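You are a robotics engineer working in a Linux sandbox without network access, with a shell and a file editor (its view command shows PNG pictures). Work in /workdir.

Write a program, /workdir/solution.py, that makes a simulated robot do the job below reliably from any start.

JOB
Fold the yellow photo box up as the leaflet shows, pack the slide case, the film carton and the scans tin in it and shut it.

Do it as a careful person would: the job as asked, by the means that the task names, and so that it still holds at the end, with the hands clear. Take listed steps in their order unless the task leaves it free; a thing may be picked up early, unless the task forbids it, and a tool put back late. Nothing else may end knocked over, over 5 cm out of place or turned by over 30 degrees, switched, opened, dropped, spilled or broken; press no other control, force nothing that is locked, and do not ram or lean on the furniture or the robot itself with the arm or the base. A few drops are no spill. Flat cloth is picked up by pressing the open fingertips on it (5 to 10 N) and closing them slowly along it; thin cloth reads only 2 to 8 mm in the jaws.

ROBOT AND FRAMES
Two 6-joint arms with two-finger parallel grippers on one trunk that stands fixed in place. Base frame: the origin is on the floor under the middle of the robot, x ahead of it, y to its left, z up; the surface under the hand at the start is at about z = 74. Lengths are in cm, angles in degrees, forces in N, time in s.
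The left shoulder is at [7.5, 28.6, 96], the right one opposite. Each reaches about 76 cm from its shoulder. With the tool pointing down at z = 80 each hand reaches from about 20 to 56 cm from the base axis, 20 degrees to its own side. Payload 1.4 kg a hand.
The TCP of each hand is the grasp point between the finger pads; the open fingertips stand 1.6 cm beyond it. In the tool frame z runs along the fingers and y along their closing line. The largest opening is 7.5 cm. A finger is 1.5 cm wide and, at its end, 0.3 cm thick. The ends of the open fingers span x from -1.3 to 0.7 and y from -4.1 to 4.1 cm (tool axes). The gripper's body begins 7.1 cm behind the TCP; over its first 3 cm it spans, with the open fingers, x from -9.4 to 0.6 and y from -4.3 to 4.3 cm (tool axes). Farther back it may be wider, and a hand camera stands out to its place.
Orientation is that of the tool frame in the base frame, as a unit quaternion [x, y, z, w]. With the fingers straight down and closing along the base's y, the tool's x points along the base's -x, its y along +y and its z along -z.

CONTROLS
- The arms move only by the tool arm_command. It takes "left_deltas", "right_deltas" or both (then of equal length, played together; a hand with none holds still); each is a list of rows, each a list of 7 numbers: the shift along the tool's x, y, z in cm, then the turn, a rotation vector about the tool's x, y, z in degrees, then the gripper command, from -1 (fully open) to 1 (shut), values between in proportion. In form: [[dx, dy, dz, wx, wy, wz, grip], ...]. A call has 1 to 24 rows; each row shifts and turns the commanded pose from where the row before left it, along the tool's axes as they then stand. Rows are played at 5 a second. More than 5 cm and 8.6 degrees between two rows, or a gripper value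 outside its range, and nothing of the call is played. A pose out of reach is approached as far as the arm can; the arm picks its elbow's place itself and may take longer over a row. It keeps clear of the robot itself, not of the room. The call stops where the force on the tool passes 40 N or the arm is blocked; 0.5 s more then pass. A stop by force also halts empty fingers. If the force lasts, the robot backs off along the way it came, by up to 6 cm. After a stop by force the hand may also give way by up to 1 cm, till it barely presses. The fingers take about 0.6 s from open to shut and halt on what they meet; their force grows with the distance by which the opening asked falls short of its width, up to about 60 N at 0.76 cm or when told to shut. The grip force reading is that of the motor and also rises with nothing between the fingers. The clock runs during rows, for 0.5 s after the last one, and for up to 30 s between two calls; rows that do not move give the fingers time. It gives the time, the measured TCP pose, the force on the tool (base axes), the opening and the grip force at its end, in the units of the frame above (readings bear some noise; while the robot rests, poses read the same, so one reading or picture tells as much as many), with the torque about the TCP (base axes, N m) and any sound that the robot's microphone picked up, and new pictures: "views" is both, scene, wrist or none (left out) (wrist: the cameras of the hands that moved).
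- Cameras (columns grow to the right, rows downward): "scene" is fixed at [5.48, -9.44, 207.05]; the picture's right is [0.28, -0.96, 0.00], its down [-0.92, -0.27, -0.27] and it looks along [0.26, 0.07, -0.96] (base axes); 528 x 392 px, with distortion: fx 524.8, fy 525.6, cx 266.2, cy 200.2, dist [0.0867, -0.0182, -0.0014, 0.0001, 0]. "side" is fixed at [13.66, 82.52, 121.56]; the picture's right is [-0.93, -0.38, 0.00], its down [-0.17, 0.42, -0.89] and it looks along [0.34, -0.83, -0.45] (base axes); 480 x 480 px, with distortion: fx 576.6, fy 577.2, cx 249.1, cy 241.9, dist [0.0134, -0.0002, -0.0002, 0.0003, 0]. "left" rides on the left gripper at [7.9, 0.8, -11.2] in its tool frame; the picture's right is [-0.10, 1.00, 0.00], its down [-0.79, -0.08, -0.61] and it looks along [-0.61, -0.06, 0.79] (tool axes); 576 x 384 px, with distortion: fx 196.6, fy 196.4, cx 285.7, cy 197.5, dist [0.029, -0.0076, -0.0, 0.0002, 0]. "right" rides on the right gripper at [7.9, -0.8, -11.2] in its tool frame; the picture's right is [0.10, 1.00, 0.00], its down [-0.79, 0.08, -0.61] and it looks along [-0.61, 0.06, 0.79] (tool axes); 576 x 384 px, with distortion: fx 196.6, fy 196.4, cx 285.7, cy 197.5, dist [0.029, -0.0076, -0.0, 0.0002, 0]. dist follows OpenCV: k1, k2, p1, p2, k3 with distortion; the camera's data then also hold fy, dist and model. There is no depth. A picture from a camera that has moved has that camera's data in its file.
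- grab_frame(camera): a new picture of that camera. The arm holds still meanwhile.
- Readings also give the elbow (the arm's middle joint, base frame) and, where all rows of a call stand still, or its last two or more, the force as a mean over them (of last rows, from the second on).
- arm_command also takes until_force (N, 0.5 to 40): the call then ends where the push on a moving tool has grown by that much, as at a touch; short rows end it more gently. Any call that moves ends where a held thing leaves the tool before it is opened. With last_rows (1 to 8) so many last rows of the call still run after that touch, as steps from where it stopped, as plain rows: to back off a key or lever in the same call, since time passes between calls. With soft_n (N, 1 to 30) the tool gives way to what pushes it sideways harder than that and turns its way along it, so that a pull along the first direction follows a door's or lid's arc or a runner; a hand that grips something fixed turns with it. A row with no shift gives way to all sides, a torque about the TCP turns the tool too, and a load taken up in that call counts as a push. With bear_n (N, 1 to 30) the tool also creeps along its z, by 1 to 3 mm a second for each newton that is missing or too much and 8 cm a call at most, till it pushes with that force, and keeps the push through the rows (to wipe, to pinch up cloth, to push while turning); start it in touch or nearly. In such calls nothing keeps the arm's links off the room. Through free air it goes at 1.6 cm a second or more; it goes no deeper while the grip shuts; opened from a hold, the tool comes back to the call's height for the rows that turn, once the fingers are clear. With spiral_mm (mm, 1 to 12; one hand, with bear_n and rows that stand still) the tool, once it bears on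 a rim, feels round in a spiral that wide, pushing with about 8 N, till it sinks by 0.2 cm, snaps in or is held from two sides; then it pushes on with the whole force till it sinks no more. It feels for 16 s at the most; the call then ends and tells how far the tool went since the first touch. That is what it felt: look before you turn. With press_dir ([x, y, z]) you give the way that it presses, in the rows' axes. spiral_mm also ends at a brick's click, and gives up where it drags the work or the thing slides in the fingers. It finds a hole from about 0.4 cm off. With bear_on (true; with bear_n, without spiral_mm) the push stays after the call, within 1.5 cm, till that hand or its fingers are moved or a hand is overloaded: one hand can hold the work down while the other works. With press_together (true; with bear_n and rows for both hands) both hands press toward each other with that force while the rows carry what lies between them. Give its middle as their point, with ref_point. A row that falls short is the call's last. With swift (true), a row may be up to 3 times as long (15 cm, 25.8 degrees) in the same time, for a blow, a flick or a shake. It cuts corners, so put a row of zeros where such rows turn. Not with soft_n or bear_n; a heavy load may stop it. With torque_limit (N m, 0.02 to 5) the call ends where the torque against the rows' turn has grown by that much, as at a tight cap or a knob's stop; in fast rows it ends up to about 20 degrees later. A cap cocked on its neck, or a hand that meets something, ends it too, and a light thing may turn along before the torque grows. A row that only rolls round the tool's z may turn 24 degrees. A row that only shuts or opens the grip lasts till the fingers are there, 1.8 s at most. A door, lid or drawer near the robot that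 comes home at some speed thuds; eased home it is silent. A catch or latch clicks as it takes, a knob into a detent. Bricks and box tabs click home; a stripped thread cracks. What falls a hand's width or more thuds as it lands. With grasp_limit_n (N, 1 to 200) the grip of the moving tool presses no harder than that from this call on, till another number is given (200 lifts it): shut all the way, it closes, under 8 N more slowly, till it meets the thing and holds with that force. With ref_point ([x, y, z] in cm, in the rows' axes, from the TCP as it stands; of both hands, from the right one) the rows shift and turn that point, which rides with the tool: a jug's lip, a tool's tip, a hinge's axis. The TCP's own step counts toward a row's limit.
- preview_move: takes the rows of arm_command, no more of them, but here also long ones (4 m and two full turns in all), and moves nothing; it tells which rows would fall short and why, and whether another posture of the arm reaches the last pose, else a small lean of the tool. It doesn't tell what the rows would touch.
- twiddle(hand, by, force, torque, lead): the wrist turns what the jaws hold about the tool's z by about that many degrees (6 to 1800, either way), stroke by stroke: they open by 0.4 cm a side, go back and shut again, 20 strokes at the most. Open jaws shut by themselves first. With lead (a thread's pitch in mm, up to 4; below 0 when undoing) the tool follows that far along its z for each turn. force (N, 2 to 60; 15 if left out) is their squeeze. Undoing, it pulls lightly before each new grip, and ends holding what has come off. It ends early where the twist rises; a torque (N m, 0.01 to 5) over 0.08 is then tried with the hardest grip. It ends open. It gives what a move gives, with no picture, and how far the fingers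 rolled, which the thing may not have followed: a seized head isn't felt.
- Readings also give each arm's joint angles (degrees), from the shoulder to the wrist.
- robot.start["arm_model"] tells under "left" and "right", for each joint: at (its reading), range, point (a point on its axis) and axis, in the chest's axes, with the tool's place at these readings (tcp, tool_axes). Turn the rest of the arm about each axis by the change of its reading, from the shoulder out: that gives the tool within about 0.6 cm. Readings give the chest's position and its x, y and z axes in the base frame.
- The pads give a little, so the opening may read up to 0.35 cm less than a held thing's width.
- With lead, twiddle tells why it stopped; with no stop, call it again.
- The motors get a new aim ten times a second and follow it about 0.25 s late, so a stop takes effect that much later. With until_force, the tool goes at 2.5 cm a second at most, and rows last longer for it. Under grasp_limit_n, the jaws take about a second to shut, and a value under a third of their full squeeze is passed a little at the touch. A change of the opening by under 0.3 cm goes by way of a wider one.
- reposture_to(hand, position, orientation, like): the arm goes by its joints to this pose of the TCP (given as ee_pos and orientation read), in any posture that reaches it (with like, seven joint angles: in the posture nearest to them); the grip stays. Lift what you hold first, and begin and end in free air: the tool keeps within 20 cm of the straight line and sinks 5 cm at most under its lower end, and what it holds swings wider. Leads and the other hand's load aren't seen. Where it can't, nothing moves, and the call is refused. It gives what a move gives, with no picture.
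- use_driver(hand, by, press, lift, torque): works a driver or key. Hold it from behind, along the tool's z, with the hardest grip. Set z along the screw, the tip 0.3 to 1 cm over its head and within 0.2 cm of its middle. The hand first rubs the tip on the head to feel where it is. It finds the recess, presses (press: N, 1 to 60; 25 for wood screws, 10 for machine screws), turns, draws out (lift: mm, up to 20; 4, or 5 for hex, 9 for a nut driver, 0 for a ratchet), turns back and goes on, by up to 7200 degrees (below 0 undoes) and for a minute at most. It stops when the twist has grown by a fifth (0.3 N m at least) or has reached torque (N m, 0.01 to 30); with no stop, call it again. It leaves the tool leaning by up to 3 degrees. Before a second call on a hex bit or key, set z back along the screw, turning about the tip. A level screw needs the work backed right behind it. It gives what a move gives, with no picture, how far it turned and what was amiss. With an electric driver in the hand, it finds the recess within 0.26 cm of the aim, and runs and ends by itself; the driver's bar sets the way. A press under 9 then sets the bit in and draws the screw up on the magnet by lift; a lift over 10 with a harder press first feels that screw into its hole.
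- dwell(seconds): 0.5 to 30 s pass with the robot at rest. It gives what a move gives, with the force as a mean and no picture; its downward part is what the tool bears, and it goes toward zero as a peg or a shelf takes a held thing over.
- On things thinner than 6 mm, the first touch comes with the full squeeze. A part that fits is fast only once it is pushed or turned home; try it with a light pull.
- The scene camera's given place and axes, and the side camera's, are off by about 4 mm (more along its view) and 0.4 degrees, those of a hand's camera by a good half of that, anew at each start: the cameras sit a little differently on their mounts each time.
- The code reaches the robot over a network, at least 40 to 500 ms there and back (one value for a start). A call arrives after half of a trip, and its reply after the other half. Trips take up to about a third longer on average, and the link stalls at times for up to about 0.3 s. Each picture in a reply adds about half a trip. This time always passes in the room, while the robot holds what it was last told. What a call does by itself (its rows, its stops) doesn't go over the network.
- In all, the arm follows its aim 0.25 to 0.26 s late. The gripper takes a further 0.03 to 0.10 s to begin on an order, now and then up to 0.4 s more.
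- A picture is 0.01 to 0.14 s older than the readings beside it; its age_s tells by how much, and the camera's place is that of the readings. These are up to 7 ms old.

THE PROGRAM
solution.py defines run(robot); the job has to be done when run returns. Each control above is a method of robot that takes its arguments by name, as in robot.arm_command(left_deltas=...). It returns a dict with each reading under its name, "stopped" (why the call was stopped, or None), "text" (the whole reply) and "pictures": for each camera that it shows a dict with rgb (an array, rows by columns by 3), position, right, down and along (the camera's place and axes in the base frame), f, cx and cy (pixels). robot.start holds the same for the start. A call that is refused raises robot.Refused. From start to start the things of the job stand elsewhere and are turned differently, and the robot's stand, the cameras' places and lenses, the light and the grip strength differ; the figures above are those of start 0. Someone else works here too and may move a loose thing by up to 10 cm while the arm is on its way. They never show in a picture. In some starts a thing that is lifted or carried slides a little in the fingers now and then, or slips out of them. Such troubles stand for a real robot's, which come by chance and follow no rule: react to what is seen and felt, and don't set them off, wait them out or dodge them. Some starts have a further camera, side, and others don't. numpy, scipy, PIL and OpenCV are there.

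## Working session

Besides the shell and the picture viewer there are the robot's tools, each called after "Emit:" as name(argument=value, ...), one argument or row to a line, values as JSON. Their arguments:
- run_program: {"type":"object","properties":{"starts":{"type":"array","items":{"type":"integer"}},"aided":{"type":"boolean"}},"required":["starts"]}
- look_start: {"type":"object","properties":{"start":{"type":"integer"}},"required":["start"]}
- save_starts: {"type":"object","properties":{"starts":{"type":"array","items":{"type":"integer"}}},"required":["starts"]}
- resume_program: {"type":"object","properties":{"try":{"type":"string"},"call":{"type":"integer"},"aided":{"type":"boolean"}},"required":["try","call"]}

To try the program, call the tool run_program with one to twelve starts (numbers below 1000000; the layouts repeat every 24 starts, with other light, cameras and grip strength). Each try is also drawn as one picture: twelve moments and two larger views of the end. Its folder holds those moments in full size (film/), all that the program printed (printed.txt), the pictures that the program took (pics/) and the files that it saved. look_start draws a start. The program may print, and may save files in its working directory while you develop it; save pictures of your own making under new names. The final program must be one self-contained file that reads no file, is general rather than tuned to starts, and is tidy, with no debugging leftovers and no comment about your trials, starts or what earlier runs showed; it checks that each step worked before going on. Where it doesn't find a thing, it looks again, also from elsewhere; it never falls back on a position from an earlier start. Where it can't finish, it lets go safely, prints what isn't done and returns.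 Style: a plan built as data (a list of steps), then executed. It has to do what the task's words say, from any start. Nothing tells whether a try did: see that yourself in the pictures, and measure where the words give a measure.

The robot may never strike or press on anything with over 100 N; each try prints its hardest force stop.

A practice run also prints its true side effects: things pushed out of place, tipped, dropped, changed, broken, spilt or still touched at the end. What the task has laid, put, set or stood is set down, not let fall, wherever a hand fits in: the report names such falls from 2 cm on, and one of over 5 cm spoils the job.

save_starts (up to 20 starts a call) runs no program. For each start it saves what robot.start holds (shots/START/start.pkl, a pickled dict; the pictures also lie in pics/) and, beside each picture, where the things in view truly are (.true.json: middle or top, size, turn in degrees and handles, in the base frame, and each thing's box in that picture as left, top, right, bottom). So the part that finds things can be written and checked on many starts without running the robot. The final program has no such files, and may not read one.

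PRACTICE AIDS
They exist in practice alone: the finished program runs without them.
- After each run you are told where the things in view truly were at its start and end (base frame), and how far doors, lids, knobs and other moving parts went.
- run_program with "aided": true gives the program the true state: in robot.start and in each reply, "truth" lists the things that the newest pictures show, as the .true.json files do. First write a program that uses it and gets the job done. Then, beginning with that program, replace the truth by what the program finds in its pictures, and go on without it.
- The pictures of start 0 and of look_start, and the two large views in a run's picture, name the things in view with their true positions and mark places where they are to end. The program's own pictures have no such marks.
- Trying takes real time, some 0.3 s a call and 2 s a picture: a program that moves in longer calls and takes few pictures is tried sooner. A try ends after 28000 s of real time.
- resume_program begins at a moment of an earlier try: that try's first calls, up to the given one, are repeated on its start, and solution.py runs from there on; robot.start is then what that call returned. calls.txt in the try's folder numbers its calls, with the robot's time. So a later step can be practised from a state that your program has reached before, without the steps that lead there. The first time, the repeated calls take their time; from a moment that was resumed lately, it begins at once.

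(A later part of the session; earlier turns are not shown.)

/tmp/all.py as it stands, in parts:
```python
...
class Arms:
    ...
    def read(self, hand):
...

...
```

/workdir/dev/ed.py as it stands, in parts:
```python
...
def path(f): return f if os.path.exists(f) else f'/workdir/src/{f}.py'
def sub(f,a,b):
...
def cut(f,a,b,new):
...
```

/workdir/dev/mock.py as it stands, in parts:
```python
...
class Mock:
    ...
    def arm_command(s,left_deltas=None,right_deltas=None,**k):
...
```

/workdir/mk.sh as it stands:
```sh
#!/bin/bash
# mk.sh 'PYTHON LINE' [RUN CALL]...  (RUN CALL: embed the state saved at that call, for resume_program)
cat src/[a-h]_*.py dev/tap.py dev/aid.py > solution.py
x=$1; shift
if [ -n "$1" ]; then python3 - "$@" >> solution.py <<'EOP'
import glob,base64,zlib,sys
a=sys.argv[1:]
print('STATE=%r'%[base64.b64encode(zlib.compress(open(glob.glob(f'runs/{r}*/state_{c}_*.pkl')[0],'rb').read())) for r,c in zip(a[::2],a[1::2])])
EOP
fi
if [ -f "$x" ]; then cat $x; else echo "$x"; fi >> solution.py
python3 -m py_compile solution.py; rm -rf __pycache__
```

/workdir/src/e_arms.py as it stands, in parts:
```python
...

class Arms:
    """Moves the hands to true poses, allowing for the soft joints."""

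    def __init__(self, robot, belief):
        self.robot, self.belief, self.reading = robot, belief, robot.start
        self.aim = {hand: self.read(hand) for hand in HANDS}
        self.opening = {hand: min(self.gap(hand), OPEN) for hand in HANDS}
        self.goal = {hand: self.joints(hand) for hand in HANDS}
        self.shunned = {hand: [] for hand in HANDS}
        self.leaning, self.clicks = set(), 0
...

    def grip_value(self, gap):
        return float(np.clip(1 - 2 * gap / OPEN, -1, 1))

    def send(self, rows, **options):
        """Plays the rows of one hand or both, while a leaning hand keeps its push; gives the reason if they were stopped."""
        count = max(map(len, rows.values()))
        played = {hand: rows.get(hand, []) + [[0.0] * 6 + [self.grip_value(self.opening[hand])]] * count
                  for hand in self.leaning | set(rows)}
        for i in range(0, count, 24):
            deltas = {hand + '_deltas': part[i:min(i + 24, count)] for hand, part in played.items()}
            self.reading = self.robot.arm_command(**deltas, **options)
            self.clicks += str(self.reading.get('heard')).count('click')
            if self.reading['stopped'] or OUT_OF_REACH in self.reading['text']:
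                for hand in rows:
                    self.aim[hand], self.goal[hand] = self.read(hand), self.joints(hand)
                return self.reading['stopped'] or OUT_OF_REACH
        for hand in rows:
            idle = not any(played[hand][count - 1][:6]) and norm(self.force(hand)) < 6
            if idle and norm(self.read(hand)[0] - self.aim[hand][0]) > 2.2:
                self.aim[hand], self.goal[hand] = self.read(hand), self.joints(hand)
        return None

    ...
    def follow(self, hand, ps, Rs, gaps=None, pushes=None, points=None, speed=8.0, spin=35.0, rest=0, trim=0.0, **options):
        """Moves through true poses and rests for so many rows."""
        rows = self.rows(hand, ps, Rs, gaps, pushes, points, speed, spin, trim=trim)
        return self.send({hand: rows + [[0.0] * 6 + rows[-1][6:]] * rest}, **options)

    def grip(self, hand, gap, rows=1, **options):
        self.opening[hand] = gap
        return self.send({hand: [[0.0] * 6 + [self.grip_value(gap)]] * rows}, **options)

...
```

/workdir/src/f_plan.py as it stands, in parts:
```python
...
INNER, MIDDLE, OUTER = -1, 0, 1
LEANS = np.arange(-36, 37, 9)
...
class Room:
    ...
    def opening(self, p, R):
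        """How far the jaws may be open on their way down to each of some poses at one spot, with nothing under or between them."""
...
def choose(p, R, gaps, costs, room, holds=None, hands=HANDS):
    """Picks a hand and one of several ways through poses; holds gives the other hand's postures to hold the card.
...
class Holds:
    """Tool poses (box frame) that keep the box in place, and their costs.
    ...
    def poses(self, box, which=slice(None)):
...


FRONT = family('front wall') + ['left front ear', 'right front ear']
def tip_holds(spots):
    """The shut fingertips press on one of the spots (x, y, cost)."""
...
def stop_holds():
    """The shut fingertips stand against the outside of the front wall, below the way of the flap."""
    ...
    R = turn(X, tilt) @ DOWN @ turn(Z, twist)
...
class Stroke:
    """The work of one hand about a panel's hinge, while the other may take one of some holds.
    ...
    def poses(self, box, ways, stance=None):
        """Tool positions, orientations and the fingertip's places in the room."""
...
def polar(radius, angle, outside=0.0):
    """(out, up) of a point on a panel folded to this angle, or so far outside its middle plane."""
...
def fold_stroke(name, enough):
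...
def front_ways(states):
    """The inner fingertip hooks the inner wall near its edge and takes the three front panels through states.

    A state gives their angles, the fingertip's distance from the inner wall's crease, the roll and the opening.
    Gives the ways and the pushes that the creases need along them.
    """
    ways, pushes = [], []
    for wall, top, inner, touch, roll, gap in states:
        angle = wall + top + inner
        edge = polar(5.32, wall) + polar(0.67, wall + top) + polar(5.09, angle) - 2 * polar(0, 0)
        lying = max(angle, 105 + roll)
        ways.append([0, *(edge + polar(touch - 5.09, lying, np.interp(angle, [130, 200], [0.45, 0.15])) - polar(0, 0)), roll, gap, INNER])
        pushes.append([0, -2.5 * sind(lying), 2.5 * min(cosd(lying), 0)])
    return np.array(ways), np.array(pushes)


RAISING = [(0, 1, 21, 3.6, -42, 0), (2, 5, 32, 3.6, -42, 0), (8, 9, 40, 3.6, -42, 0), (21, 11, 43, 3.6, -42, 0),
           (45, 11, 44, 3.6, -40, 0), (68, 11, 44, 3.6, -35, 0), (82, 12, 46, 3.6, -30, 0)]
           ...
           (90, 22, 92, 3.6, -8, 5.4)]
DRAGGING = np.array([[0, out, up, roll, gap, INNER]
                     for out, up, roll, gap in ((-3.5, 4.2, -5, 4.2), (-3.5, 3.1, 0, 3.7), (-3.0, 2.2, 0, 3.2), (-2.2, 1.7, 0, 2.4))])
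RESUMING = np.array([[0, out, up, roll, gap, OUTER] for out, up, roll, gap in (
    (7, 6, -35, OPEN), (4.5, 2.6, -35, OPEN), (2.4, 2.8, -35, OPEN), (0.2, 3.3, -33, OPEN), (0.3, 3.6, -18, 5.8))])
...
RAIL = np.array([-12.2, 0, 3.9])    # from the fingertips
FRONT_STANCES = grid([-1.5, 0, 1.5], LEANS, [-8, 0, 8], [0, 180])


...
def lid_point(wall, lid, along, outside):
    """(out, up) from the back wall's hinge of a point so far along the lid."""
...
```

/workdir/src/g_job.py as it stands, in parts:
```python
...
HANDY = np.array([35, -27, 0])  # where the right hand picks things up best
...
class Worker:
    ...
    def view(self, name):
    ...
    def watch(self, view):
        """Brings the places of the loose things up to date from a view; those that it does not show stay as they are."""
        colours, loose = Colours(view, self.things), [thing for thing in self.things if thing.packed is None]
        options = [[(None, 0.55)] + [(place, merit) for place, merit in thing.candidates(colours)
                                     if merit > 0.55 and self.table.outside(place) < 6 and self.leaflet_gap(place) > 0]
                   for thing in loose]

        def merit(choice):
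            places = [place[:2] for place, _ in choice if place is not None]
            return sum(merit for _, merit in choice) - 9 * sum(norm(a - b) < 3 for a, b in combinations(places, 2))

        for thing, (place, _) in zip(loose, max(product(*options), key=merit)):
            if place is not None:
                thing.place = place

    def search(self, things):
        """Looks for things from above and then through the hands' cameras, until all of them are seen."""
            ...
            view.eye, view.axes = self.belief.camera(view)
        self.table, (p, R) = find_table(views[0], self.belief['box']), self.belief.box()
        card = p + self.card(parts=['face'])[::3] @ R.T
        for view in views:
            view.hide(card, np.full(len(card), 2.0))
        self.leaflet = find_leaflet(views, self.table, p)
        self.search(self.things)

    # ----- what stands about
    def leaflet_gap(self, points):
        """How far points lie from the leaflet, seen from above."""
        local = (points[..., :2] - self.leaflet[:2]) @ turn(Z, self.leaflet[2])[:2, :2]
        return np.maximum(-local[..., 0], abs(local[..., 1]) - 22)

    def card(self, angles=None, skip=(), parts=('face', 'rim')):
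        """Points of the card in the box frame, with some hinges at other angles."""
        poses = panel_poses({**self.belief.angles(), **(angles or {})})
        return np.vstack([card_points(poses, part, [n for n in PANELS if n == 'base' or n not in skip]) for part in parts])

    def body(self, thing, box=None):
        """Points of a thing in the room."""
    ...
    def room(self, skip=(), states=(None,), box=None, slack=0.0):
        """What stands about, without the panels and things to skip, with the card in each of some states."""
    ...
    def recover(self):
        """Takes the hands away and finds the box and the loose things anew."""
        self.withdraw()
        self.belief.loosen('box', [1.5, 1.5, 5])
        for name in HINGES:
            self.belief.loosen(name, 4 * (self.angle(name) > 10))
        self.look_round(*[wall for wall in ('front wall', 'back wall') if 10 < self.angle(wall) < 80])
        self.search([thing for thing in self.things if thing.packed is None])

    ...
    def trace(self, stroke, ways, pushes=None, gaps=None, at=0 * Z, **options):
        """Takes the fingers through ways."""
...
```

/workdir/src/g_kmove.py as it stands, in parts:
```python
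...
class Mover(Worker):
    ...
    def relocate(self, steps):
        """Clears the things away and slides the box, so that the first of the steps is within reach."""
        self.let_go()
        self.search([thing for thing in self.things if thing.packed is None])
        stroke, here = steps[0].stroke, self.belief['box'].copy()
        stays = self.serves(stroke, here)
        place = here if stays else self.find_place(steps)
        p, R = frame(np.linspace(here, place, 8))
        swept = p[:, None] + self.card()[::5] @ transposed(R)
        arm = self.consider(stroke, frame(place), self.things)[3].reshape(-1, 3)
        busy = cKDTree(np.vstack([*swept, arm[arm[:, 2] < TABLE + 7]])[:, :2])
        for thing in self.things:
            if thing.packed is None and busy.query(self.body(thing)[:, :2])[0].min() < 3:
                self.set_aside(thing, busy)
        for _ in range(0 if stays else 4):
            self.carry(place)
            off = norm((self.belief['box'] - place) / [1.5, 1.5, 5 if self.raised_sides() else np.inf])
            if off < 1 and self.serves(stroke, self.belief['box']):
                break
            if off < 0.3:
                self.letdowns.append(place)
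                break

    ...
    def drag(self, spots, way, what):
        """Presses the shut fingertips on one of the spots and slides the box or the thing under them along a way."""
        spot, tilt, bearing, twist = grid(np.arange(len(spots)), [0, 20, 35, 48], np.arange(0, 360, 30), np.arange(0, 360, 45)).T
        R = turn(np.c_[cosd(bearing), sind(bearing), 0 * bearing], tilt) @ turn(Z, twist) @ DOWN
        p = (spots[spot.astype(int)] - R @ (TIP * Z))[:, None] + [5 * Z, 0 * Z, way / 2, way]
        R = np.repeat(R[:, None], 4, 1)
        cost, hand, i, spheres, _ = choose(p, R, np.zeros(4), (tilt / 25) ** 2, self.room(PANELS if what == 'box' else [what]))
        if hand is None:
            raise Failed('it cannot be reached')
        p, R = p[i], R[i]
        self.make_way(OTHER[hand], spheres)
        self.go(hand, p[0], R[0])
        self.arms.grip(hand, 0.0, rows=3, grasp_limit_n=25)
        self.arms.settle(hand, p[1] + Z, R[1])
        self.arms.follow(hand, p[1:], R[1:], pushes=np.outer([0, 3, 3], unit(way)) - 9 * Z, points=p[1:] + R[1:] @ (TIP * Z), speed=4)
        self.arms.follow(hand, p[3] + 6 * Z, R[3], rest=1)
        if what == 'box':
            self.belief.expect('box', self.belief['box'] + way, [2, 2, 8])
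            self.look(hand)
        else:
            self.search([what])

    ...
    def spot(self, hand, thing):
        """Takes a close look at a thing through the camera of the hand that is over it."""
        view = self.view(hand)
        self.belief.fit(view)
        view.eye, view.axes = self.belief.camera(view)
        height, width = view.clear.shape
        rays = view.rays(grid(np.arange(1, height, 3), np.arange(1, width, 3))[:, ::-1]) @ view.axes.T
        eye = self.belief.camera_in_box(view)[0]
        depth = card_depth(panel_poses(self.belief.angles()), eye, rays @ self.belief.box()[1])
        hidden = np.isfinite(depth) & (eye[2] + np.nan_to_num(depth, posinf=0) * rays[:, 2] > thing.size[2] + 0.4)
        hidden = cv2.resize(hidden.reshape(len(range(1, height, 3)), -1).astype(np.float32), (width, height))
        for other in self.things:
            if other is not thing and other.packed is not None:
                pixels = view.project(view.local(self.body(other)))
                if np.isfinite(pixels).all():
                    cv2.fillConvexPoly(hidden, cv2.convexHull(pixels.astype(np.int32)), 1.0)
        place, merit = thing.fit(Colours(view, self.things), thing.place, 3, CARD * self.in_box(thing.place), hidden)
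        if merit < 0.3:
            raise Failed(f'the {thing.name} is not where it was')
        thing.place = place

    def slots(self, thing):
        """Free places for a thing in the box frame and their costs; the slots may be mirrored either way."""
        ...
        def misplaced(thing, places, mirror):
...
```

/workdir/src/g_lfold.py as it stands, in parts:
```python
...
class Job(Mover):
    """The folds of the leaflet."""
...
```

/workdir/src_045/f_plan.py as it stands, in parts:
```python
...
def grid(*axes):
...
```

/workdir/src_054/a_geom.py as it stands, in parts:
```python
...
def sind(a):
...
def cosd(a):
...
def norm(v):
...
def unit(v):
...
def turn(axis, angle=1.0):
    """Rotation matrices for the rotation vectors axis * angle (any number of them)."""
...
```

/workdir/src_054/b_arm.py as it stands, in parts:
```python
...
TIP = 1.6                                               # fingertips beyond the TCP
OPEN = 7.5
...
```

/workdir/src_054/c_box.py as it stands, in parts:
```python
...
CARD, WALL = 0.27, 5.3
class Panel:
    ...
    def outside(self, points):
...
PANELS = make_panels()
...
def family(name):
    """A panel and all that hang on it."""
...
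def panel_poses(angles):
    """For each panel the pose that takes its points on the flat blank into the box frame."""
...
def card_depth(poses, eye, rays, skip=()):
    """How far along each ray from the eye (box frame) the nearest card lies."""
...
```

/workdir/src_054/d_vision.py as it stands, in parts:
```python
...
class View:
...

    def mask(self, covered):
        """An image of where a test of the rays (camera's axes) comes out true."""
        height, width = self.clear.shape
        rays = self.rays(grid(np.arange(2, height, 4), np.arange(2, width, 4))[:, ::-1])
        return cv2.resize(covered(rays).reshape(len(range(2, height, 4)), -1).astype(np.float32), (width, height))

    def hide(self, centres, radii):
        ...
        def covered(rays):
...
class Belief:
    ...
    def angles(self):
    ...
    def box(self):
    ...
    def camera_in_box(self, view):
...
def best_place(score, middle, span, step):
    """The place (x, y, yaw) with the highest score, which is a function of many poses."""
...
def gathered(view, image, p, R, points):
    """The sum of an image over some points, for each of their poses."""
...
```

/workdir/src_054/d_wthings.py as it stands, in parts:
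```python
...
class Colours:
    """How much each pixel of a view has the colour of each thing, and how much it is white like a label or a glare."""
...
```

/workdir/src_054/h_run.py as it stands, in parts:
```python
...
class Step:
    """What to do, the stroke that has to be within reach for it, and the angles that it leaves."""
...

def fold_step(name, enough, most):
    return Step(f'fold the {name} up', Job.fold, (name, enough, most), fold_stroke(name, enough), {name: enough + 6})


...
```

```bash
cd /workdir && cat src/[a-h]_*.py > /tmp/all.py && awk 'length>130{c++} length>140{d++} END{print c, d}' /tmp/all.py; awk 'length>130{print FILENAME":"FNR": "length}' src/*.py | tr '\n' ' '; python3 - <<'E'
import ast,re,collections
s=open('/tmp/all.py').read(); t=ast.parse(s)
words=collections.Counter(re.findall(r'[A-Za-z_]\w*',re.sub(r'""".*?"""|#.*','',s,flags=0)))
for n in ast.walk(t):
    if isinstance(n,(ast.FunctionDef,ast.ClassDef)) and words[n.name]<2: print('unused def',n.name)
    if isinstance(n,ast.FunctionDef):
        loads={x.id for x in ast.walk(n) if isinstance(x,ast.Name) and isinstance(x.ctx,ast.Load)}
        stores={x.id for x in ast.walk(n) if isinstance(x,ast.Name) and isinstance(x.ctx,ast.Store)}|{a.arg for a in n.args.args}
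        u=stores-loads-{'_','self'}
        if u: print('unused in',n.name,u)
for n in t.body:
    if isinstance(n,ast.Assign):
        for x in ast.walk(n.targets[0]):
            if isinstance(x,ast.Name) and words[x.id]<2: print('unused const',x.id)
    if isinstance(n,(ast.Import,ast.ImportFrom)):
        for a in n.names:
            if words[a.asname or a.name]<2: print('unused import',a.name)
attrs=collections.Counter(x.attr for x in ast.walk(t) if isinstance(x,ast.Attribute) and isinstance(x.ctx,ast.Load))
print('attrs never read',{x.attr for x in ast.walk(t) if isinstance(x,ast.Attribute) and isinstance(x.ctx,ast.Store)}-set(attrs))
E
cat src/c_box.py; python3 -m pyflakes /tmp/all.py 2>&1 | head -3
```

```text
26 4
src/d_vision.py:90: 136 src/d_vision.py:193: 136 src/d_vision.py:222: 139 src/d_vision.py:319: 139 src/d_vision.py:329: 131 src/e_arms.py:113: 131 src/e_arms.py:133: 136 src/f_plan.py:21: 131 src/f_plan.py:188: 135 src/f_plan.py:246: 135 src/f_plan.py:267: 138 src/f_plan.py:277: 134 src/f_plan.py:289: 131 src/f_plan.py:326: 151 src/f_plan.py:327: 136 src/f_plan.py:344: 148 src/f_plan.py:352: 140 src/g_kmove.py:123: 134 src/g_kmove.py:138: 131 src/g_kmove.py:154: 133 src/g_kmove.py:181: 131 src/g_kmove.py:184: 150 src/g_kmove.py:324: 145 src/g_kmove.py:331: 132 src/g_lfold.py:7: 134 src/h_run.py:21: 134 unused def __getitem__
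unused in drag {'cost'}
attrs never read {'face'}
# ---------------------------------------------------------------- the blank
CARD, WALL = 0.27, 5.3


class Panel:
    """A convex piece of the flat blank, hinged to its parent."""

    def __init__(self, parent, hinge, out, corners):
        self.parent = parent
        self.hinge = np.array([*hinge, CARD / 2])
        self.out = np.array([*out, 0.0])
        self.axis = np.cross(self.out, Z)
        corners = np.array([[x, y, CARD / 2] for x, y in corners])
        if np.cross(corners[1] - corners[0], corners[2] - corners[1])[2] < 0:
            corners = corners[::-1]
        self.corners = corners
        edges = np.roll(corners, -1, 0) - corners
        self.normals = unit(np.cross(edges, Z))
        rim = [(c + e * t, n) for c, e, n in zip(corners, edges, self.normals)
               for t in (np.arange(int(norm(e) / 0.4) + 1) + 0.5) / (int(norm(e) / 0.4) + 1)]
        self.rim, self.rim_normals = map(np.array, zip(*rim))
        grid = np.stack(np.meshgrid(np.arange(-13.65, 14, 0.7), np.arange(-18.9, 32, 0.7), CARD / 2), -1).reshape(-1, 3)
        self.face = grid[self.outside(grid) < -0.1]

    def outside(self, points):
        return (points @ self.normals.T - (self.corners * self.normals).sum(1)).max(-1)


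def make_panels():
    def strip(y0, w0, y1, w1):
        return [(-w0, y0), (w0, y0), (w1, y1), (-w1, y1)]

    panels = {
        'base': Panel(None, (0, 0), (0, 1), strip(-7.65, 8.65, 7.65, 8.65)),
        'front wall': Panel('base', (0, -7.65), (0, -1), strip(-7.65, 8.78, -12.97, 8.78)),
        'wall top': Panel('front wall', (0, -12.97), (0, -1), strip(-12.97, 8.4, -13.64, 8.4)),
        'inner wall': Panel('wall top', (0, -13.64), (0, -1), strip(-13.64, 8.4, -18.73, 8.13)),
        'back wall': Panel('base', (0, 7.65), (0, 1), strip(7.65, 8.6, 12.95, 8.6)),
        'lid': Panel('back wall', (0, 12.95), (0, 1), strip(12.95, 8.25, 27.2, 8.25)),
        'flap': Panel('lid', (0, 27.2), (0, 1), strip(27.2, 7.75, 31.75, 6.55))}
    wing = [(8.2, 13.5), (9.2, 13.8), (10.2, 14.6), (11.3, 16.1), (12.7, 18.65), (12.7, 24.9), (8.2, 26.6)]
    ear = [(9.0, 7.33), (13.8, 7.33), (13.8, 11.3), (12.75, 13.28), (9.0, 13.28)]
    for side, s in (('left', -1), ('right', 1)):
        panels[side + ' side'] = Panel('base', (8.65 * s, 0), (s, 0),
                                       [(8.65 * s, -7.33), (13.97 * s, -7.33), (13.97 * s, 7.33), (8.65 * s, 7.33)])
        panels[side + ' wing'] = Panel('lid', (8.2 * s, 21.7), (s, 0), [(x * s, y) for x, y in wing])
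        for end, e in (('front', -1), ('back', 1)):
            panels[f'{side} {end} ear'] = Panel(side + ' side', (11.3 * s, 7.33 * e), (0, e),
                                                [(x * s, y * e) for x, y in ear])
    return panels


PANELS = make_panels()


def ribbed(name):
    """Which points of a panel's rim lie on a cut across the flutes of the card."""
    panel = PANELS[name]
    beyond = panel.rim + 0.15 * panel.rim_normals
    return (abs(panel.rim_normals[:, 0]) > 0.75) & np.all([other.outside(beyond) > 0 for other in PANELS.values()], 0)


RIBBED = {name: ribbed(name) for name in PANELS}


def family(name):
    """A panel and all that hang on it."""
    return [name] + [kin for child, panel in PANELS.items() if panel.parent == name for kin in family(child)]


def span(name):
    """How far from its hinge a panel ends, with all that hang on it."""
    return max(((PANELS[kin].corners - PANELS[name].hinge) @ PANELS[name].out).max() for kin in family(name))


def panel_poses(angles):
    """For each panel the pose that takes its points on the flat blank into the box frame."""
    poses = {'base': (np.zeros(3), np.eye(3))}
    for name, panel in PANELS.items():
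        if panel.parent:
            p, R = poses[panel.parent]
            fold = turn(panel.axis, angles.get(name, 0.0))
            poses[name] = (p + R @ (panel.hinge - fold @ panel.hinge), R @ fold)
    return poses


def card_points(poses, part, names=PANELS):
    return np.vstack([poses[n][0] + getattr(PANELS[n], part) @ poses[n][1].T for n in names])


def card_depth(poses, eye, rays, skip=()):
    """How far along each ray from the eye (box frame) the nearest card lies."""
    depth = np.full(len(rays), np.inf)
    for name, (p, R) in poses.items():
        if name not in skip:
            origin, way = (eye - p) @ R, rays @ R
            t = (CARD / 2 - origin[2]) / np.where(abs(way[:, 2]) < 1e-9, 1e-9, way[:, 2])
            hit = (t > 0) & (PANELS[name].outside(origin + t[:, None] * way) < 0.02)
            depth = np.where(hit, np.minimum(depth, t), depth)
    return depth
python3.13: No module named pyflakes
```

```bash
cd /workdir && grep -n "card_depth(" src/*.py | cut -c1-160; awk 'length>128{print FILENAME":"FNR":"$0}' src/*.py
```

```text
src/c_box.py:91:def card_depth(poses, eye, rays, skip=()):
src/d_vision.py:178:        behind = card_depth(poses, eye, unit(points + across * 0.06 - eye))
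src/d_vision.py:179:        free = (behind > distance + 0.7) & (card_depth(poses, eye, unit(points - eye)) > distance - 0.7)
src/d_vision.py:180:        backed = np.isfinite(card_depth(poses, eye, unit(points + across * pixel * 3 - eye)))
src/g_kmove.py:309:        depth = card_depth(panel_poses(self.belief.angles()), eye, rays @ self.belief.box()[1])
src/d_vision.py:90:            causes[self.slots[hand, 'stand'][0]] += 0.39 * causes[self.slots[hand, 'joints'][3]]   # a pitch error sits near the gripper
src/d_vision.py:193:        return [part[free] for part in (local, across * pixel @ axes, along @ axes * cut[:, None], backed & ~cut, rates / pixel, owner)]
src/d_vision.py:222:                results.append((sum(1.5 * good - 0.5 * total for good, total in self.seen.values()) - 12 * anew, number, self.x, self.cov))
src/d_vision.py:319:    return best_place(lambda p, R: gathered(view, image, p, R, card[::9]) - gathered(view, image, p, R, ring), middle, span, (2.5, 2.5, 8))
src/d_vision.py:329:    """The place of the bright leaflet with its yellow drawings, on the table near the box, which has to be hidden in the views."""
src/e_arms.py:113:                rows.append([*((p1 - p0) @ R0 @ turn(w, k / count) / count).tolist(), *(w / count).tolist(), self.grip_value(gap)])
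src/e_arms.py:133:        return self.send({hand: [[*(way @ R / count).tolist(), 0.0, 0.0, 0.0, self.grip_value(self.opening[hand])]] * count}, **options)
src/f_plan.py:21:        """How far the jaws may be open on their way down to each of some poses at one spot, with nothing under or between them."""
src/f_plan.py:127:    return Holds(spots, R, TIP * Z, ((tilt - 37) / 12) ** 2 + ((twist - 60) / 60) ** 2, 0.0, FRONT, [0, 0.8, 0], [0, -0.75, 0.65])
src/f_plan.py:188:        p, R, _ = self.poses(box, self.ways[np.unique(np.linspace(0, len(self.ways) - 1, 4).round().astype(int))], self.stances[plain])
src/f_plan.py:246:    return Stroke(side, ways, grid([0], [-14, 0, 14], [-6, 0], 90 - 90 * end + np.arange(-30, 31, 15)), [name, side], tip_holds(spots))
src/f_plan.py:267:        ways.append([0, *(edge + polar(touch - 5.09, lying, np.interp(angle, [130, 200], [0.45, 0.15])) - polar(0, 0)), roll, gap, INNER])
src/f_plan.py:277:                     for out, up, roll, gap in ((-3.5, 4.2, -5, 4.2), (-3.5, 3.1, 0, 3.7), (-3.0, 2.2, 0, 3.2), (-2.2, 1.7, 0, 2.4))])
src/f_plan.py:289:    return Stroke('front wall', np.vstack([before, front_ways(RAISING)[0]]), FRONT_STANCES, family('front wall'), tip_holds(spots))
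src/f_plan.py:326:    ways = [[0, *(lid_point(wall, lid, (reach + 0.45) / sind(lid) if reach else 5.5, CARD / 2) + [0.4, -0.3]), -38, 0, MIDDLE] for wall, lid in states]
src/f_plan.py:327:    pushes = [[0, -(1.5 + lid / 30) * sind(wall + lid) - 1.5 * (lid < 45), (1.5 + lid / 30) * cosd(wall + lid)] for wall, lid in states]
src/f_plan.py:344:        spots = [polar(4.4, angle, 0.6) for angle in (wall, 74, 92)] + [lid_point(90, 55, along, 0.1) + [0.4, -0.3] for along in (0.6, 2.2, 4, 5.5)]
src/f_plan.py:352:    return Stroke('back wall', ways, grid([-1.5, 0, 1.5], [-16, -8, 0, 8, 16], [-5, 0, 5], [270]), family('back wall'), stop_holds(), later)
src/f_plan.py:363:    return Stroke('back wall', ways, grid([0], [-20, -10, 0, 10], [-20, -10, 0, 10], [0, 90, 180, 270]), PANELS, hands=['right'])
src/g_job.py:163:            wanted = np.interp(np.arange(len(gaps)), [0, 4, len(gaps) - 5, len(gaps) - 1], [gaps[0] - 0.3, 2, 2, gaps[-1] - 0.3])
src/g_kmove.py:106:        cost, _, i, spheres, _ = choose(p, R, np.full(len(places), 4.5), costs, self.room([*PANELS, *self.things]), hands=[hand])
src/g_kmove.py:111:        spot, tilt, bearing, twist = grid(np.arange(len(spots)), [0, 20, 35, 48], np.arange(0, 360, 30), np.arange(0, 360, 45)).T
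src/g_kmove.py:123:        self.arms.follow(hand, p[1:], R[1:], pushes=np.outer([0, 3, 3], unit(way)) - 9 * Z, points=p[1:] + R[1:] @ (TIP * Z), speed=4)
src/g_kmove.py:135:            others = [norm((spots - other.place)[:, :2]) for other in self.things if other is not thing and other.packed is None]
src/g_kmove.py:138:            costs = np.maximum(2.5 - spare, 0).sum(0) + np.maximum(8 - spare[0], 0) / 2.5 + norm((spots - thing.place)[:, :2]) / 30
src/g_kmove.py:154:        tree = cKDTree(np.vstack([p + self.card() @ R.T, *[self.body(other) for other in self.things if other is not thing]])[:, :2])
src/g_kmove.py:181:                tight = np.array([[room.opening(ends + lift * Z, axes) < width + 0.6 for ends, axes in zip(p[:, :, 3], R[:, :, 3])]
src/g_kmove.py:184:                cost, _, i, spheres, _ = choose(p.reshape(-1, 4, 3), R.reshape(-1, 4, 3, 3), np.full(4, width + 1), total.ravel(), room, hands=[hand])
src/g_kmove.py:324:        places, packed = grid(np.arange(-5, 5.05, 0.1), np.arange(-4, 4.6, 0.1), thing.slot[2]), [t for t in self.things if t.packed is not None]
src/g_kmove.py:331:        costs = np.min([3 * misplaced(thing, places, mirror) + 1 - mirror[1] for mirror in mirrors[misfits < misfits.min() + 6]], 0)
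src/g_lfold.py:7:AJAR = [{'back wall': wall, 'lid': lid, 'flap': flap} for wall, lid, flap in ((88, 83, 50), (88, 70, 75), (52, 48, 65), (48, 24, 60))]
src/g_lfold.py:29:        stopped = self.trace(stroke, ways[1], [0, 0, -stroke.press[0]], gaps=shut, rest=3, grasp_limit_n=14 if angle < 4 else 10)
src/h_run.py:21:        Step('lift the edge of the inner wall', Job.fold, ('inner wall', 14, 144), fold_stroke('inner wall', 14), {'inner wall': 20}),
```

```bash
cd /workdir && python3 - <<'E'
import sys; sys.path.insert(0,'dev')
from ed import sub,cut
f='src/c_box.py'
cut(f,'def card_depth','    return depth','''def card_depth(poses, eye, rays):
    """How far along each ray from the eye (box frame) the nearest card lies."""
    depth = np.full(len(rays), np.inf)
    for name, (p, R) in poses.items():
        origin, way = (eye - p) @ R, rays @ R
        t = (CARD / 2 - origin[2]) / np.where(abs(way[:, 2]) < 1e-9, 1e-9, way[:, 2])
        hit = (t > 0) & (PANELS[name].outside(origin + t[:, None] * way) < 0.02)
        depth = np.where(hit, np.minimum(depth, t), depth)
''')
sub(f,'''        grid = np.stack(np.meshgrid(np.arange(-13.65, 14, 0.7), np.arange(-18.9, 32, 0.7), CARD / 2), -1).reshape(-1, 3)
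        self.face = grid[self.outside(grid) < -0.1]
''','''        spots = grid(np.arange(-18.9, 32, 0.7), np.arange(-13.65, 14, 0.7), CARD / 2)[:, [1, 0, 2]]
        self.face = spots[self.outside(spots) < -0.1]
''')
f='src/d_vision.py'
sub(f,'''            causes[self.slots[hand, 'stand'][0]] += 0.39 * causes[self.slots[hand, 'joints'][3]]   # a pitch error sits near the gripper
''','''            # An error in the wrist's pitch sits nearer to the gripper than its joint does.
            causes[self.slots[hand, 'stand'][0]] += 0.39 * causes[self.slots[hand, 'joints'][3]]
''')
sub(f,'''        return [part[free] for part in (local, across * pixel @ axes, along @ axes * cut[:, None], backed & ~cut, rates / pixel, owner)]
''','''        parts = local, across * pixel @ axes, along @ axes * cut[:, None], backed & ~cut, rates / pixel, owner
        return [part[free] for part in parts]
''')
sub(f,'''                results.append((sum(1.5 * good - 0.5 * total for good, total in self.seen.values()) - 12 * anew, number, self.x, self.cov))
''','''                merit = sum(1.5 * good - 0.5 * total for good, total in self.seen.values()) - 12 * anew
                results.append((merit, number, self.x, self.cov))
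''')
sub(f,'''    return best_place(lambda p, R: gathered(view, image, p, R, card[::9]) - gathered(view, image, p, R, ring), middle, span, (2.5, 2.5, 8))
''','''    return best_place(lambda p, R: gathered(view, image, p, R, card[::9]) - gathered(view, image, p, R, ring),
                      middle, span, (2.5, 2.5, 8))
''')
sub(f,'''"""The place of the bright leaflet with its yellow drawings, on the table near the box, which has to be hidden in the views."""''',
'''"""The place of the bright leaflet with its yellow drawings; the box, which lies near it, has to be hidden in the views."""''')
f='src/e_arms.py'
sub(f,'''                rows.append([*((p1 - p0) @ R0 @ turn(w, k / count) / count).tolist(), *(w / count).tolist(), self.grip_value(gap)])
''','''                rows.append(make_row(gap, (p1 - p0) @ R0 @ turn(w, k / count) / count, w / count))
''')
sub(f,'''        return self.send({hand: [[*(way @ R / count).tolist(), 0.0, 0.0, 0.0, self.grip_value(self.opening[hand])]] * count}, **options)
''','''        return self.send({hand: [make_row(self.opening[hand], way @ R / count)] * count}, **options)
''')
sub(f,'''    def grip_value(self, gap):
        return float(np.clip(1 - 2 * gap / OPEN, -1, 1))

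''','')
sub(f,'''class Arms:
''','''def make_row(gap, shift=0 * Z, spin=0 * Z):
    """A row for arm_command."""
    return np.r_[shift, spin, np.clip(1 - 2 * gap / OPEN, -1, 1)].tolist()


class Arms:
''')
sub(f,"[[0.0] * 6 + [self.grip_value(self.opening[hand])]] * count\n                  for hand in","[make_row(self.opening[hand])] * count for hand in")
sub(f,"rows + [[0.0] * 6 + rows[-1][6:]] * rest","rows + [make_row(self.opening[hand])] * rest")
sub(f,"[[0.0] * 6 + [self.grip_value(gap)]] * rows","[make_row(gap)] * rows")
f='src/f_plan.py'
sub(f,'"""How far the jaws may be open on their way down to each of some poses at one spot, with nothing under or between them."""','"""How far the jaws may be open on their way down to each of some poses at one spot, without meeting anything."""')
sub(f,'''    return Holds(spots, R, TIP * Z, ((tilt - 37) / 12) ** 2 + ((twist - 60) / 60) ** 2, 0.0, FRONT, [0, 0.8, 0], [0, -0.75, 0.65])
''','''    costs = ((tilt - 37) / 12) ** 2 + ((twist - 60) / 60) ** 2
    return Holds(spots, R, TIP * Z, costs, 0.0, FRONT, [0, 0.8, 0], [0, -0.75, 0.65])
''')
sub(f,'''        p, R, _ = self.poses(box, self.ways[np.unique(np.linspace(0, len(self.ways) - 1, 4).round().astype(int))], self.stances[plain])
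''','''        few = np.unique(np.linspace(0, len(self.ways) - 1, 4).round().astype(int))
        p, R, _ = self.poses(box, self.ways[few], self.stances[plain])
''')
sub(f,'''    return Stroke(side, ways, grid([0], [-14, 0, 14], [-6, 0], 90 - 90 * end + np.arange(-30, 31, 15)), [name, side], tip_holds(spots))
''','''    stances = grid([0], [-14, 0, 14], [-6, 0], 90 - 90 * end + np.arange(-30, 31, 15))
    return Stroke(side, ways, stances, [name, side], tip_holds(spots))
''')
sub(f,'''        ways.append([0, *(edge + polar(touch - 5.09, lying, np.interp(angle, [130, 200], [0.45, 0.15])) - polar(0, 0)), roll, gap, INNER])
''','''        tip = edge + polar(touch - 5.09, lying, np.interp(angle, [130, 200], [0.45, 0.15])) - polar(0, 0)
        ways.append([0, *tip, roll, gap, INNER])
''')
sub(f,'''DRAGGING = np.array([[0, out, up, roll, gap, INNER]
                     for out, up, roll, gap in ((-3.5, 4.2, -5, 4.2), (-3.5, 3.1, 0, 3.7), (-3.0, 2.2, 0, 3.2), (-2.2, 1.7, 0, 2.4))])
''','''DRAGGING = np.array([[0, out, up, roll, gap, INNER] for out, up, roll, gap in (
    (-3.5, 4.2, -5, 4.2), (-3.5, 3.1, 0, 3.7), (-3.0, 2.2, 0, 3.2), (-2.2, 1.7, 0, 2.4))])
''')
sub(f,'''    return Stroke('front wall', np.vstack([before, front_ways(RAISING)[0]]), FRONT_STANCES, family('front wall'), tip_holds(spots))
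''','''    ways, stances = np.vstack([before, front_ways(RAISING)[0]]), grid([-1.5, 0, 1.5], LEANS, [-8, 0, 8], [0, 180])
    return Stroke('front wall', ways, stances, family('front wall'), tip_holds(spots))
''')
sub(f,'''FRONT_STANCES = grid([-1.5, 0, 1.5], LEANS, [-8, 0, 8], [0, 180])
''','')
cut(f,'    ways = [[0, *(lid_point(wall, lid, (reach','    return np.array(ways), np.array(pushes)\n\n\nSHUTTING','''    ways, pushes = [], []
    for wall, lid in states:
        along, newtons = (reach + 0.45) / sind(lid) if reach else 5.5, 1.5 + lid / 30
        ways.append([0, *(lid_point(wall, lid, along, CARD / 2) + [0.4, -0.3]), -38, 0, MIDDLE])
        pushes.append([0, -newtons * sind(wall + lid) - 1.5 * (lid < 45), newtons * cosd(wall + lid)])
''')
sub(f,'''for angle in (wall, 74, 92)] + [lid_point(90, 55''','''for angle in (wall, 74, 92)]
        spots += [lid_point(90, 55''')
sub(f,'''    return Stroke('back wall', ways, grid([-1.5, 0, 1.5], [-16, -8, 0, 8, 16], [-5, 0, 5], [270]), family('back wall'), stop_holds(), later)
''','''    stances = grid([-1.5, 0, 1.5], [-16, -8, 0, 8, 16], [-5, 0, 5], [270])
    return Stroke('back wall', ways, stances, family('back wall'), stop_holds(), later)
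''')
sub(f,'''    return Stroke('back wall', ways, grid([0], [-20, -10, 0, 10], [-20, -10, 0, 10], [0, 90, 180, 270]), PANELS, hands=['right'])
''','''    stances = grid([0], [-20, -10, 0, 10], [-20, -10, 0, 10], [0, 90, 180, 270])
    return Stroke('back wall', ways, stances, PANELS, hands=['right'])
''')
f='src/g_job.py'
sub(f,'''            wanted = np.interp(np.arange(len(gaps)), [0, 4, len(gaps) - 5, len(gaps) - 1], [gaps[0] - 0.3, 2, 2, gaps[-1] - 0.3])
''','''            last = len(gaps) - 1
            wanted = np.interp(np.arange(last + 1), [0, 4, last - 4, last], [gaps[0] - 0.3, 2, 2, gaps[last] - 0.3])
''')
sub(f,'''    # ----- what stands about
''','''    # ----- what stands about
    def loose(self):
        return [thing for thing in self.things if thing.packed is None]

''')
sub(f,"Colours(view, self.things), [thing for thing in self.things if thing.packed is None]","Colours(view, self.things), self.loose()")
sub(f,"self.search([thing for thing in self.things if thing.packed is None])","self.search(self.loose())")
f='src/g_kmove.py'
sub(f,"self.search([thing for thing in self.things if thing.packed is None])","self.search(self.loose())")
sub(f,'''        for thing in self.things:
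            if thing.packed is None and busy.query''','''        for thing in self.loose():
            if busy.query''')
sub(f,'''        cost, _, i, spheres, _ = choose(p, R, np.full(len(places), 4.5), costs, self.room([*PANELS, *self.things]), hands=[hand])
''','''        room = self.room([*PANELS, *self.things])
        cost, _, i, spheres, _ = choose(p, R, np.full(len(places), 4.5), costs, room, hands=[hand])
''')
sub(f,"spot, tilt, bearing, twist = grid(np.arange(len(spots)), [0, 20, 35, 48], np.arange(0, 360, 30), np.arange(0, 360, 45)).T","spot, tilt, bearing, twist = grid(range(len(spots)), [0, 20, 35, 48], range(0, 360, 30), range(0, 360, 45)).T")
sub(f,"cost, hand, i, spheres, _ = choose(p, R, np.zeros(4)","_, hand, i, spheres, _ = choose(p, R, np.zeros(4)")
sub(f,'''        self.arms.follow(hand, p[1:], R[1:], pushes=np.outer([0, 3, 3], unit(way)) - 9 * Z, points=p[1:] + R[1:] @ (TIP * Z), speed=4)
''','''        pushes = np.outer([0, 3, 3], unit(way)) - 9 * Z
        self.arms.follow(hand, p[1:], R[1:], pushes=pushes, points=p[1:] + R[1:] @ (TIP * Z), speed=4)
''')
sub(f,"for other in self.things if other is not thing and other.packed is None]","for other in self.loose() if other is not thing]")
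sub(f,'''            costs = np.maximum(2.5 - spare, 0).sum(0) + np.maximum(8 - spare[0], 0) / 2.5 + norm((spots - thing.place)[:, :2]) / 30
            costs += norm((spots - HANDY) / 16) + np.maximum(norm(spots - [6, -30, 0]) - 44, 0) / 2
''','''            costs = np.maximum(2.5 - spare, 0).sum(0) + np.maximum(8 - spare[0], 0) / 2.5
            costs += norm((spots - thing.place)[:, :2]) / 30
            costs += norm((spots - HANDY) / 16) + np.maximum(norm(spots - [6, -30, 0]) - 44, 0) / 2
''')
sub(f,'''        tree = cKDTree(np.vstack([p + self.card() @ R.T, *[self.body(other) for other in self.things if other is not thing]])[:, :2])
        ends = thing.place + ways
''','''        others = [self.body(other) for other in self.things if other is not thing]
        tree, ends = cKDTree(np.vstack([p + self.card() @ R.T, *others])[:, :2]), thing.place + ways
''')
sub(f,'''                tight = np.array([[room.opening(ends + lift * Z, axes) < width + 0.6 for ends, axes in zip(p[:, :, 3], R[:, :, 3])]
                                  for lift in (0, 0.8)])
''','''                tight = np.array([[room.opening(ends + lift * Z, axes) for ends, axes in zip(p[:, :, 3], R[:, :, 3])]
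                                  for lift in (0, 0.8)]) < width + 0.6
''')
sub(f,'''                cost, _, i, spheres, _ = choose(p.reshape(-1, 4, 3), R.reshape(-1, 4, 3, 3), np.full(4, width + 1), total.ravel(), room, hands=[hand])
''','''                p, R = p.reshape(-1, 4, 3), R.reshape(-1, 4, 3, 3)
                cost, _, i, spheres, _ = choose(p, R, np.full(4, width + 1), total.ravel(), room, hands=[hand])
''')
sub(f,'''        places, packed = grid(np.arange(-5, 5.05, 0.1), np.arange(-4, 4.6, 0.1), thing.slot[2]), [t for t in self.things if t.packed is not None]
''','''        places = grid(np.arange(-5, 5.05, 0.1), np.arange(-4, 4.6, 0.1), thing.slot[2])
        packed = [other for other in self.things if other.packed is not None]
''')
sub(f,'''        costs = np.min([3 * misplaced(thing, places, mirror) + 1 - mirror[1] for mirror in mirrors[misfits < misfits.min() + 6]], 0)
''','''        mirrors = mirrors[misfits < misfits.min() + 6]
        costs = np.min([3 * misplaced(thing, places, mirror) + 1 - mirror[1] for mirror in mirrors], 0)
''')
sub(f,'''        height, width = view.clear.shape
        rays = view.rays(grid(np.arange(1, height, 3), np.arange(1, width, 3))[:, ::-1]) @ view.axes.T
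        eye = self.belief.camera_in_box(view)[0]
        depth = card_depth(panel_poses(self.belief.angles()), eye, rays @ self.belief.box()[1])
        hidden = np.isfinite(depth) & (eye[2] + np.nan_to_num(depth, posinf=0) * rays[:, 2] > thing.size[2] + 0.4)
        hidden = cv2.resize(hidden.reshape(len(range(1, height, 3)), -1).astype(np.float32), (width, height))
''','''        eye, axes = self.belief.camera_in_box(view)

        def behind_card(rays):
            depth = card_depth(panel_poses(self.belief.angles()), eye, rays @ axes.T)
            return np.isfinite(depth) & (eye[2] + np.nan_to_num(depth, posinf=0) * (rays @ axes[2]) > thing.size[2] + 0.4)

        hidden = view.mask(behind_card, 3)
''')
f='src/d_vision.py'
sub(f,'''    def mask(self, covered):
        """An image of where a test of the rays (camera's axes) comes out true."""
        height, width = self.clear.shape
        rays = self.rays(grid(np.arange(2, height, 4), np.arange(2, width, 4))[:, ::-1])
        return cv2.resize(covered(rays).reshape(len(range(2, height, 4)), -1).astype(np.float32), (width, height))
''','''    def mask(self, covered, step=4):
        """An image of where a test of the rays (camera's axes) comes out true."""
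        rows, columns = (range(step // 2, size, step) for size in self.clear.shape)
        coarse = covered(self.rays(grid(rows, columns)[:, ::-1])).reshape(len(rows), -1)
        return cv2.resize(coarse.astype(np.float32), self.clear.shape[::-1])
''')
f='src/g_lfold.py'
sub(f,"""AJAR = [{'back wall': wall, 'lid': lid, 'flap': flap} for wall, lid, flap in""","""AJAR = [{'back wall': wall, 'lid': lid, 'flap': flap}
        for wall, lid, flap in""")
sub(f,'''        stopped = self.trace(stroke, ways[1], [0, 0, -stroke.press[0]], gaps=shut, rest=3, grasp_limit_n=14 if angle < 4 else 10)
''','''        squeeze = 14 if angle < 4 else 10
        stopped = self.trace(stroke, ways[1], [0, 0, -stroke.press[0]], gaps=shut, rest=3, grasp_limit_n=squeeze)
''')
f='src/h_run.py'
sub(f,'''def fold_step(name, enough, most):
    return Step(f'fold the {name} up', Job.fold''','''def fold_step(name, enough, most, words=None):
    return Step(words or f'fold the {name} up', Job.fold''')
sub(f,'''        Step('lift the edge of the inner wall', Job.fold, ('inner wall', 14, 144), fold_stroke('inner wall', 14), {'inner wall': 20}),
''','''        fold_step('inner wall', 14, 144, 'lift the edge of the inner wall'),
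''')
E
awk 'length>128{print FILENAME":"FNR":"$0}' src/*.py; grep -n grip_value src/*.py dev/aid.py dev/tap.py; python3 - <<'E'
import glob,numpy as np
def load(d):
    g={}; exec(''.join(open(f).read() for f in sorted(glob.glob(d+'/[a-h]_*.py'))),g); return g
a,b=load('src'),load('src_054')
print(all(np.allclose(a['PANELS'][n].face,b['PANELS'][n].face) for n in a['PANELS']))
for fn,args in (('raise_stroke',()),('shut_stroke',(37,40)),('shut_stroke',()),('pack_stroke',()),('roll_stroke',()),('tuck_stroke',('left back ear',)),('press_stroke',())):
    s,t=a[fn](*args),b[fn](*args); print(fn,np.allclose(s.ways,t.ways),np.allclose(s.stances,t.stances))
print([np.allclose(x,y) for x,y in zip(a['lid_ways']([(90,62),(50,5)],5),b['lid_ways']([(90,62),(50,5)],5))])
E
W=420 dev/mockall.sh 8 3
```

```text
True
raise_stroke True True
shut_stroke True True
shut_stroke True True
pack_stroke True True
roll_stroke True True
tuck_stroke True True
press_stroke True True
[True, True]
#8 [47 21 12] <left side up [49 10 25] Afir[38 -26] Ascr[48 -30] c <right front ear in [43 0 -15] c <left wing up [52 0 15] c <back wall up [43 4 -10] c PslN AslN DRAG slide [-8 -3 0] Aslr[48 -18] Pslr Pfir Pscr OK calls 471 sim 945 cpu 19 

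#3 [40 -0 -16] <left side up [44 4 15] 5s Ascr[36 -32] c <right front ear in [37 6 -5] 4s c <left wing up [50 2 20] c <back wall up [37 6 0] c Pslr PfiN Afir[40 -22] Pfir Pscr OK calls 455 sim 901 cpu 22 
```

```bash
cd /workdir && ./mk.sh "VERB=True" && rm -rf src_058 && cp -r src src_058
```

```text
(no output)
```

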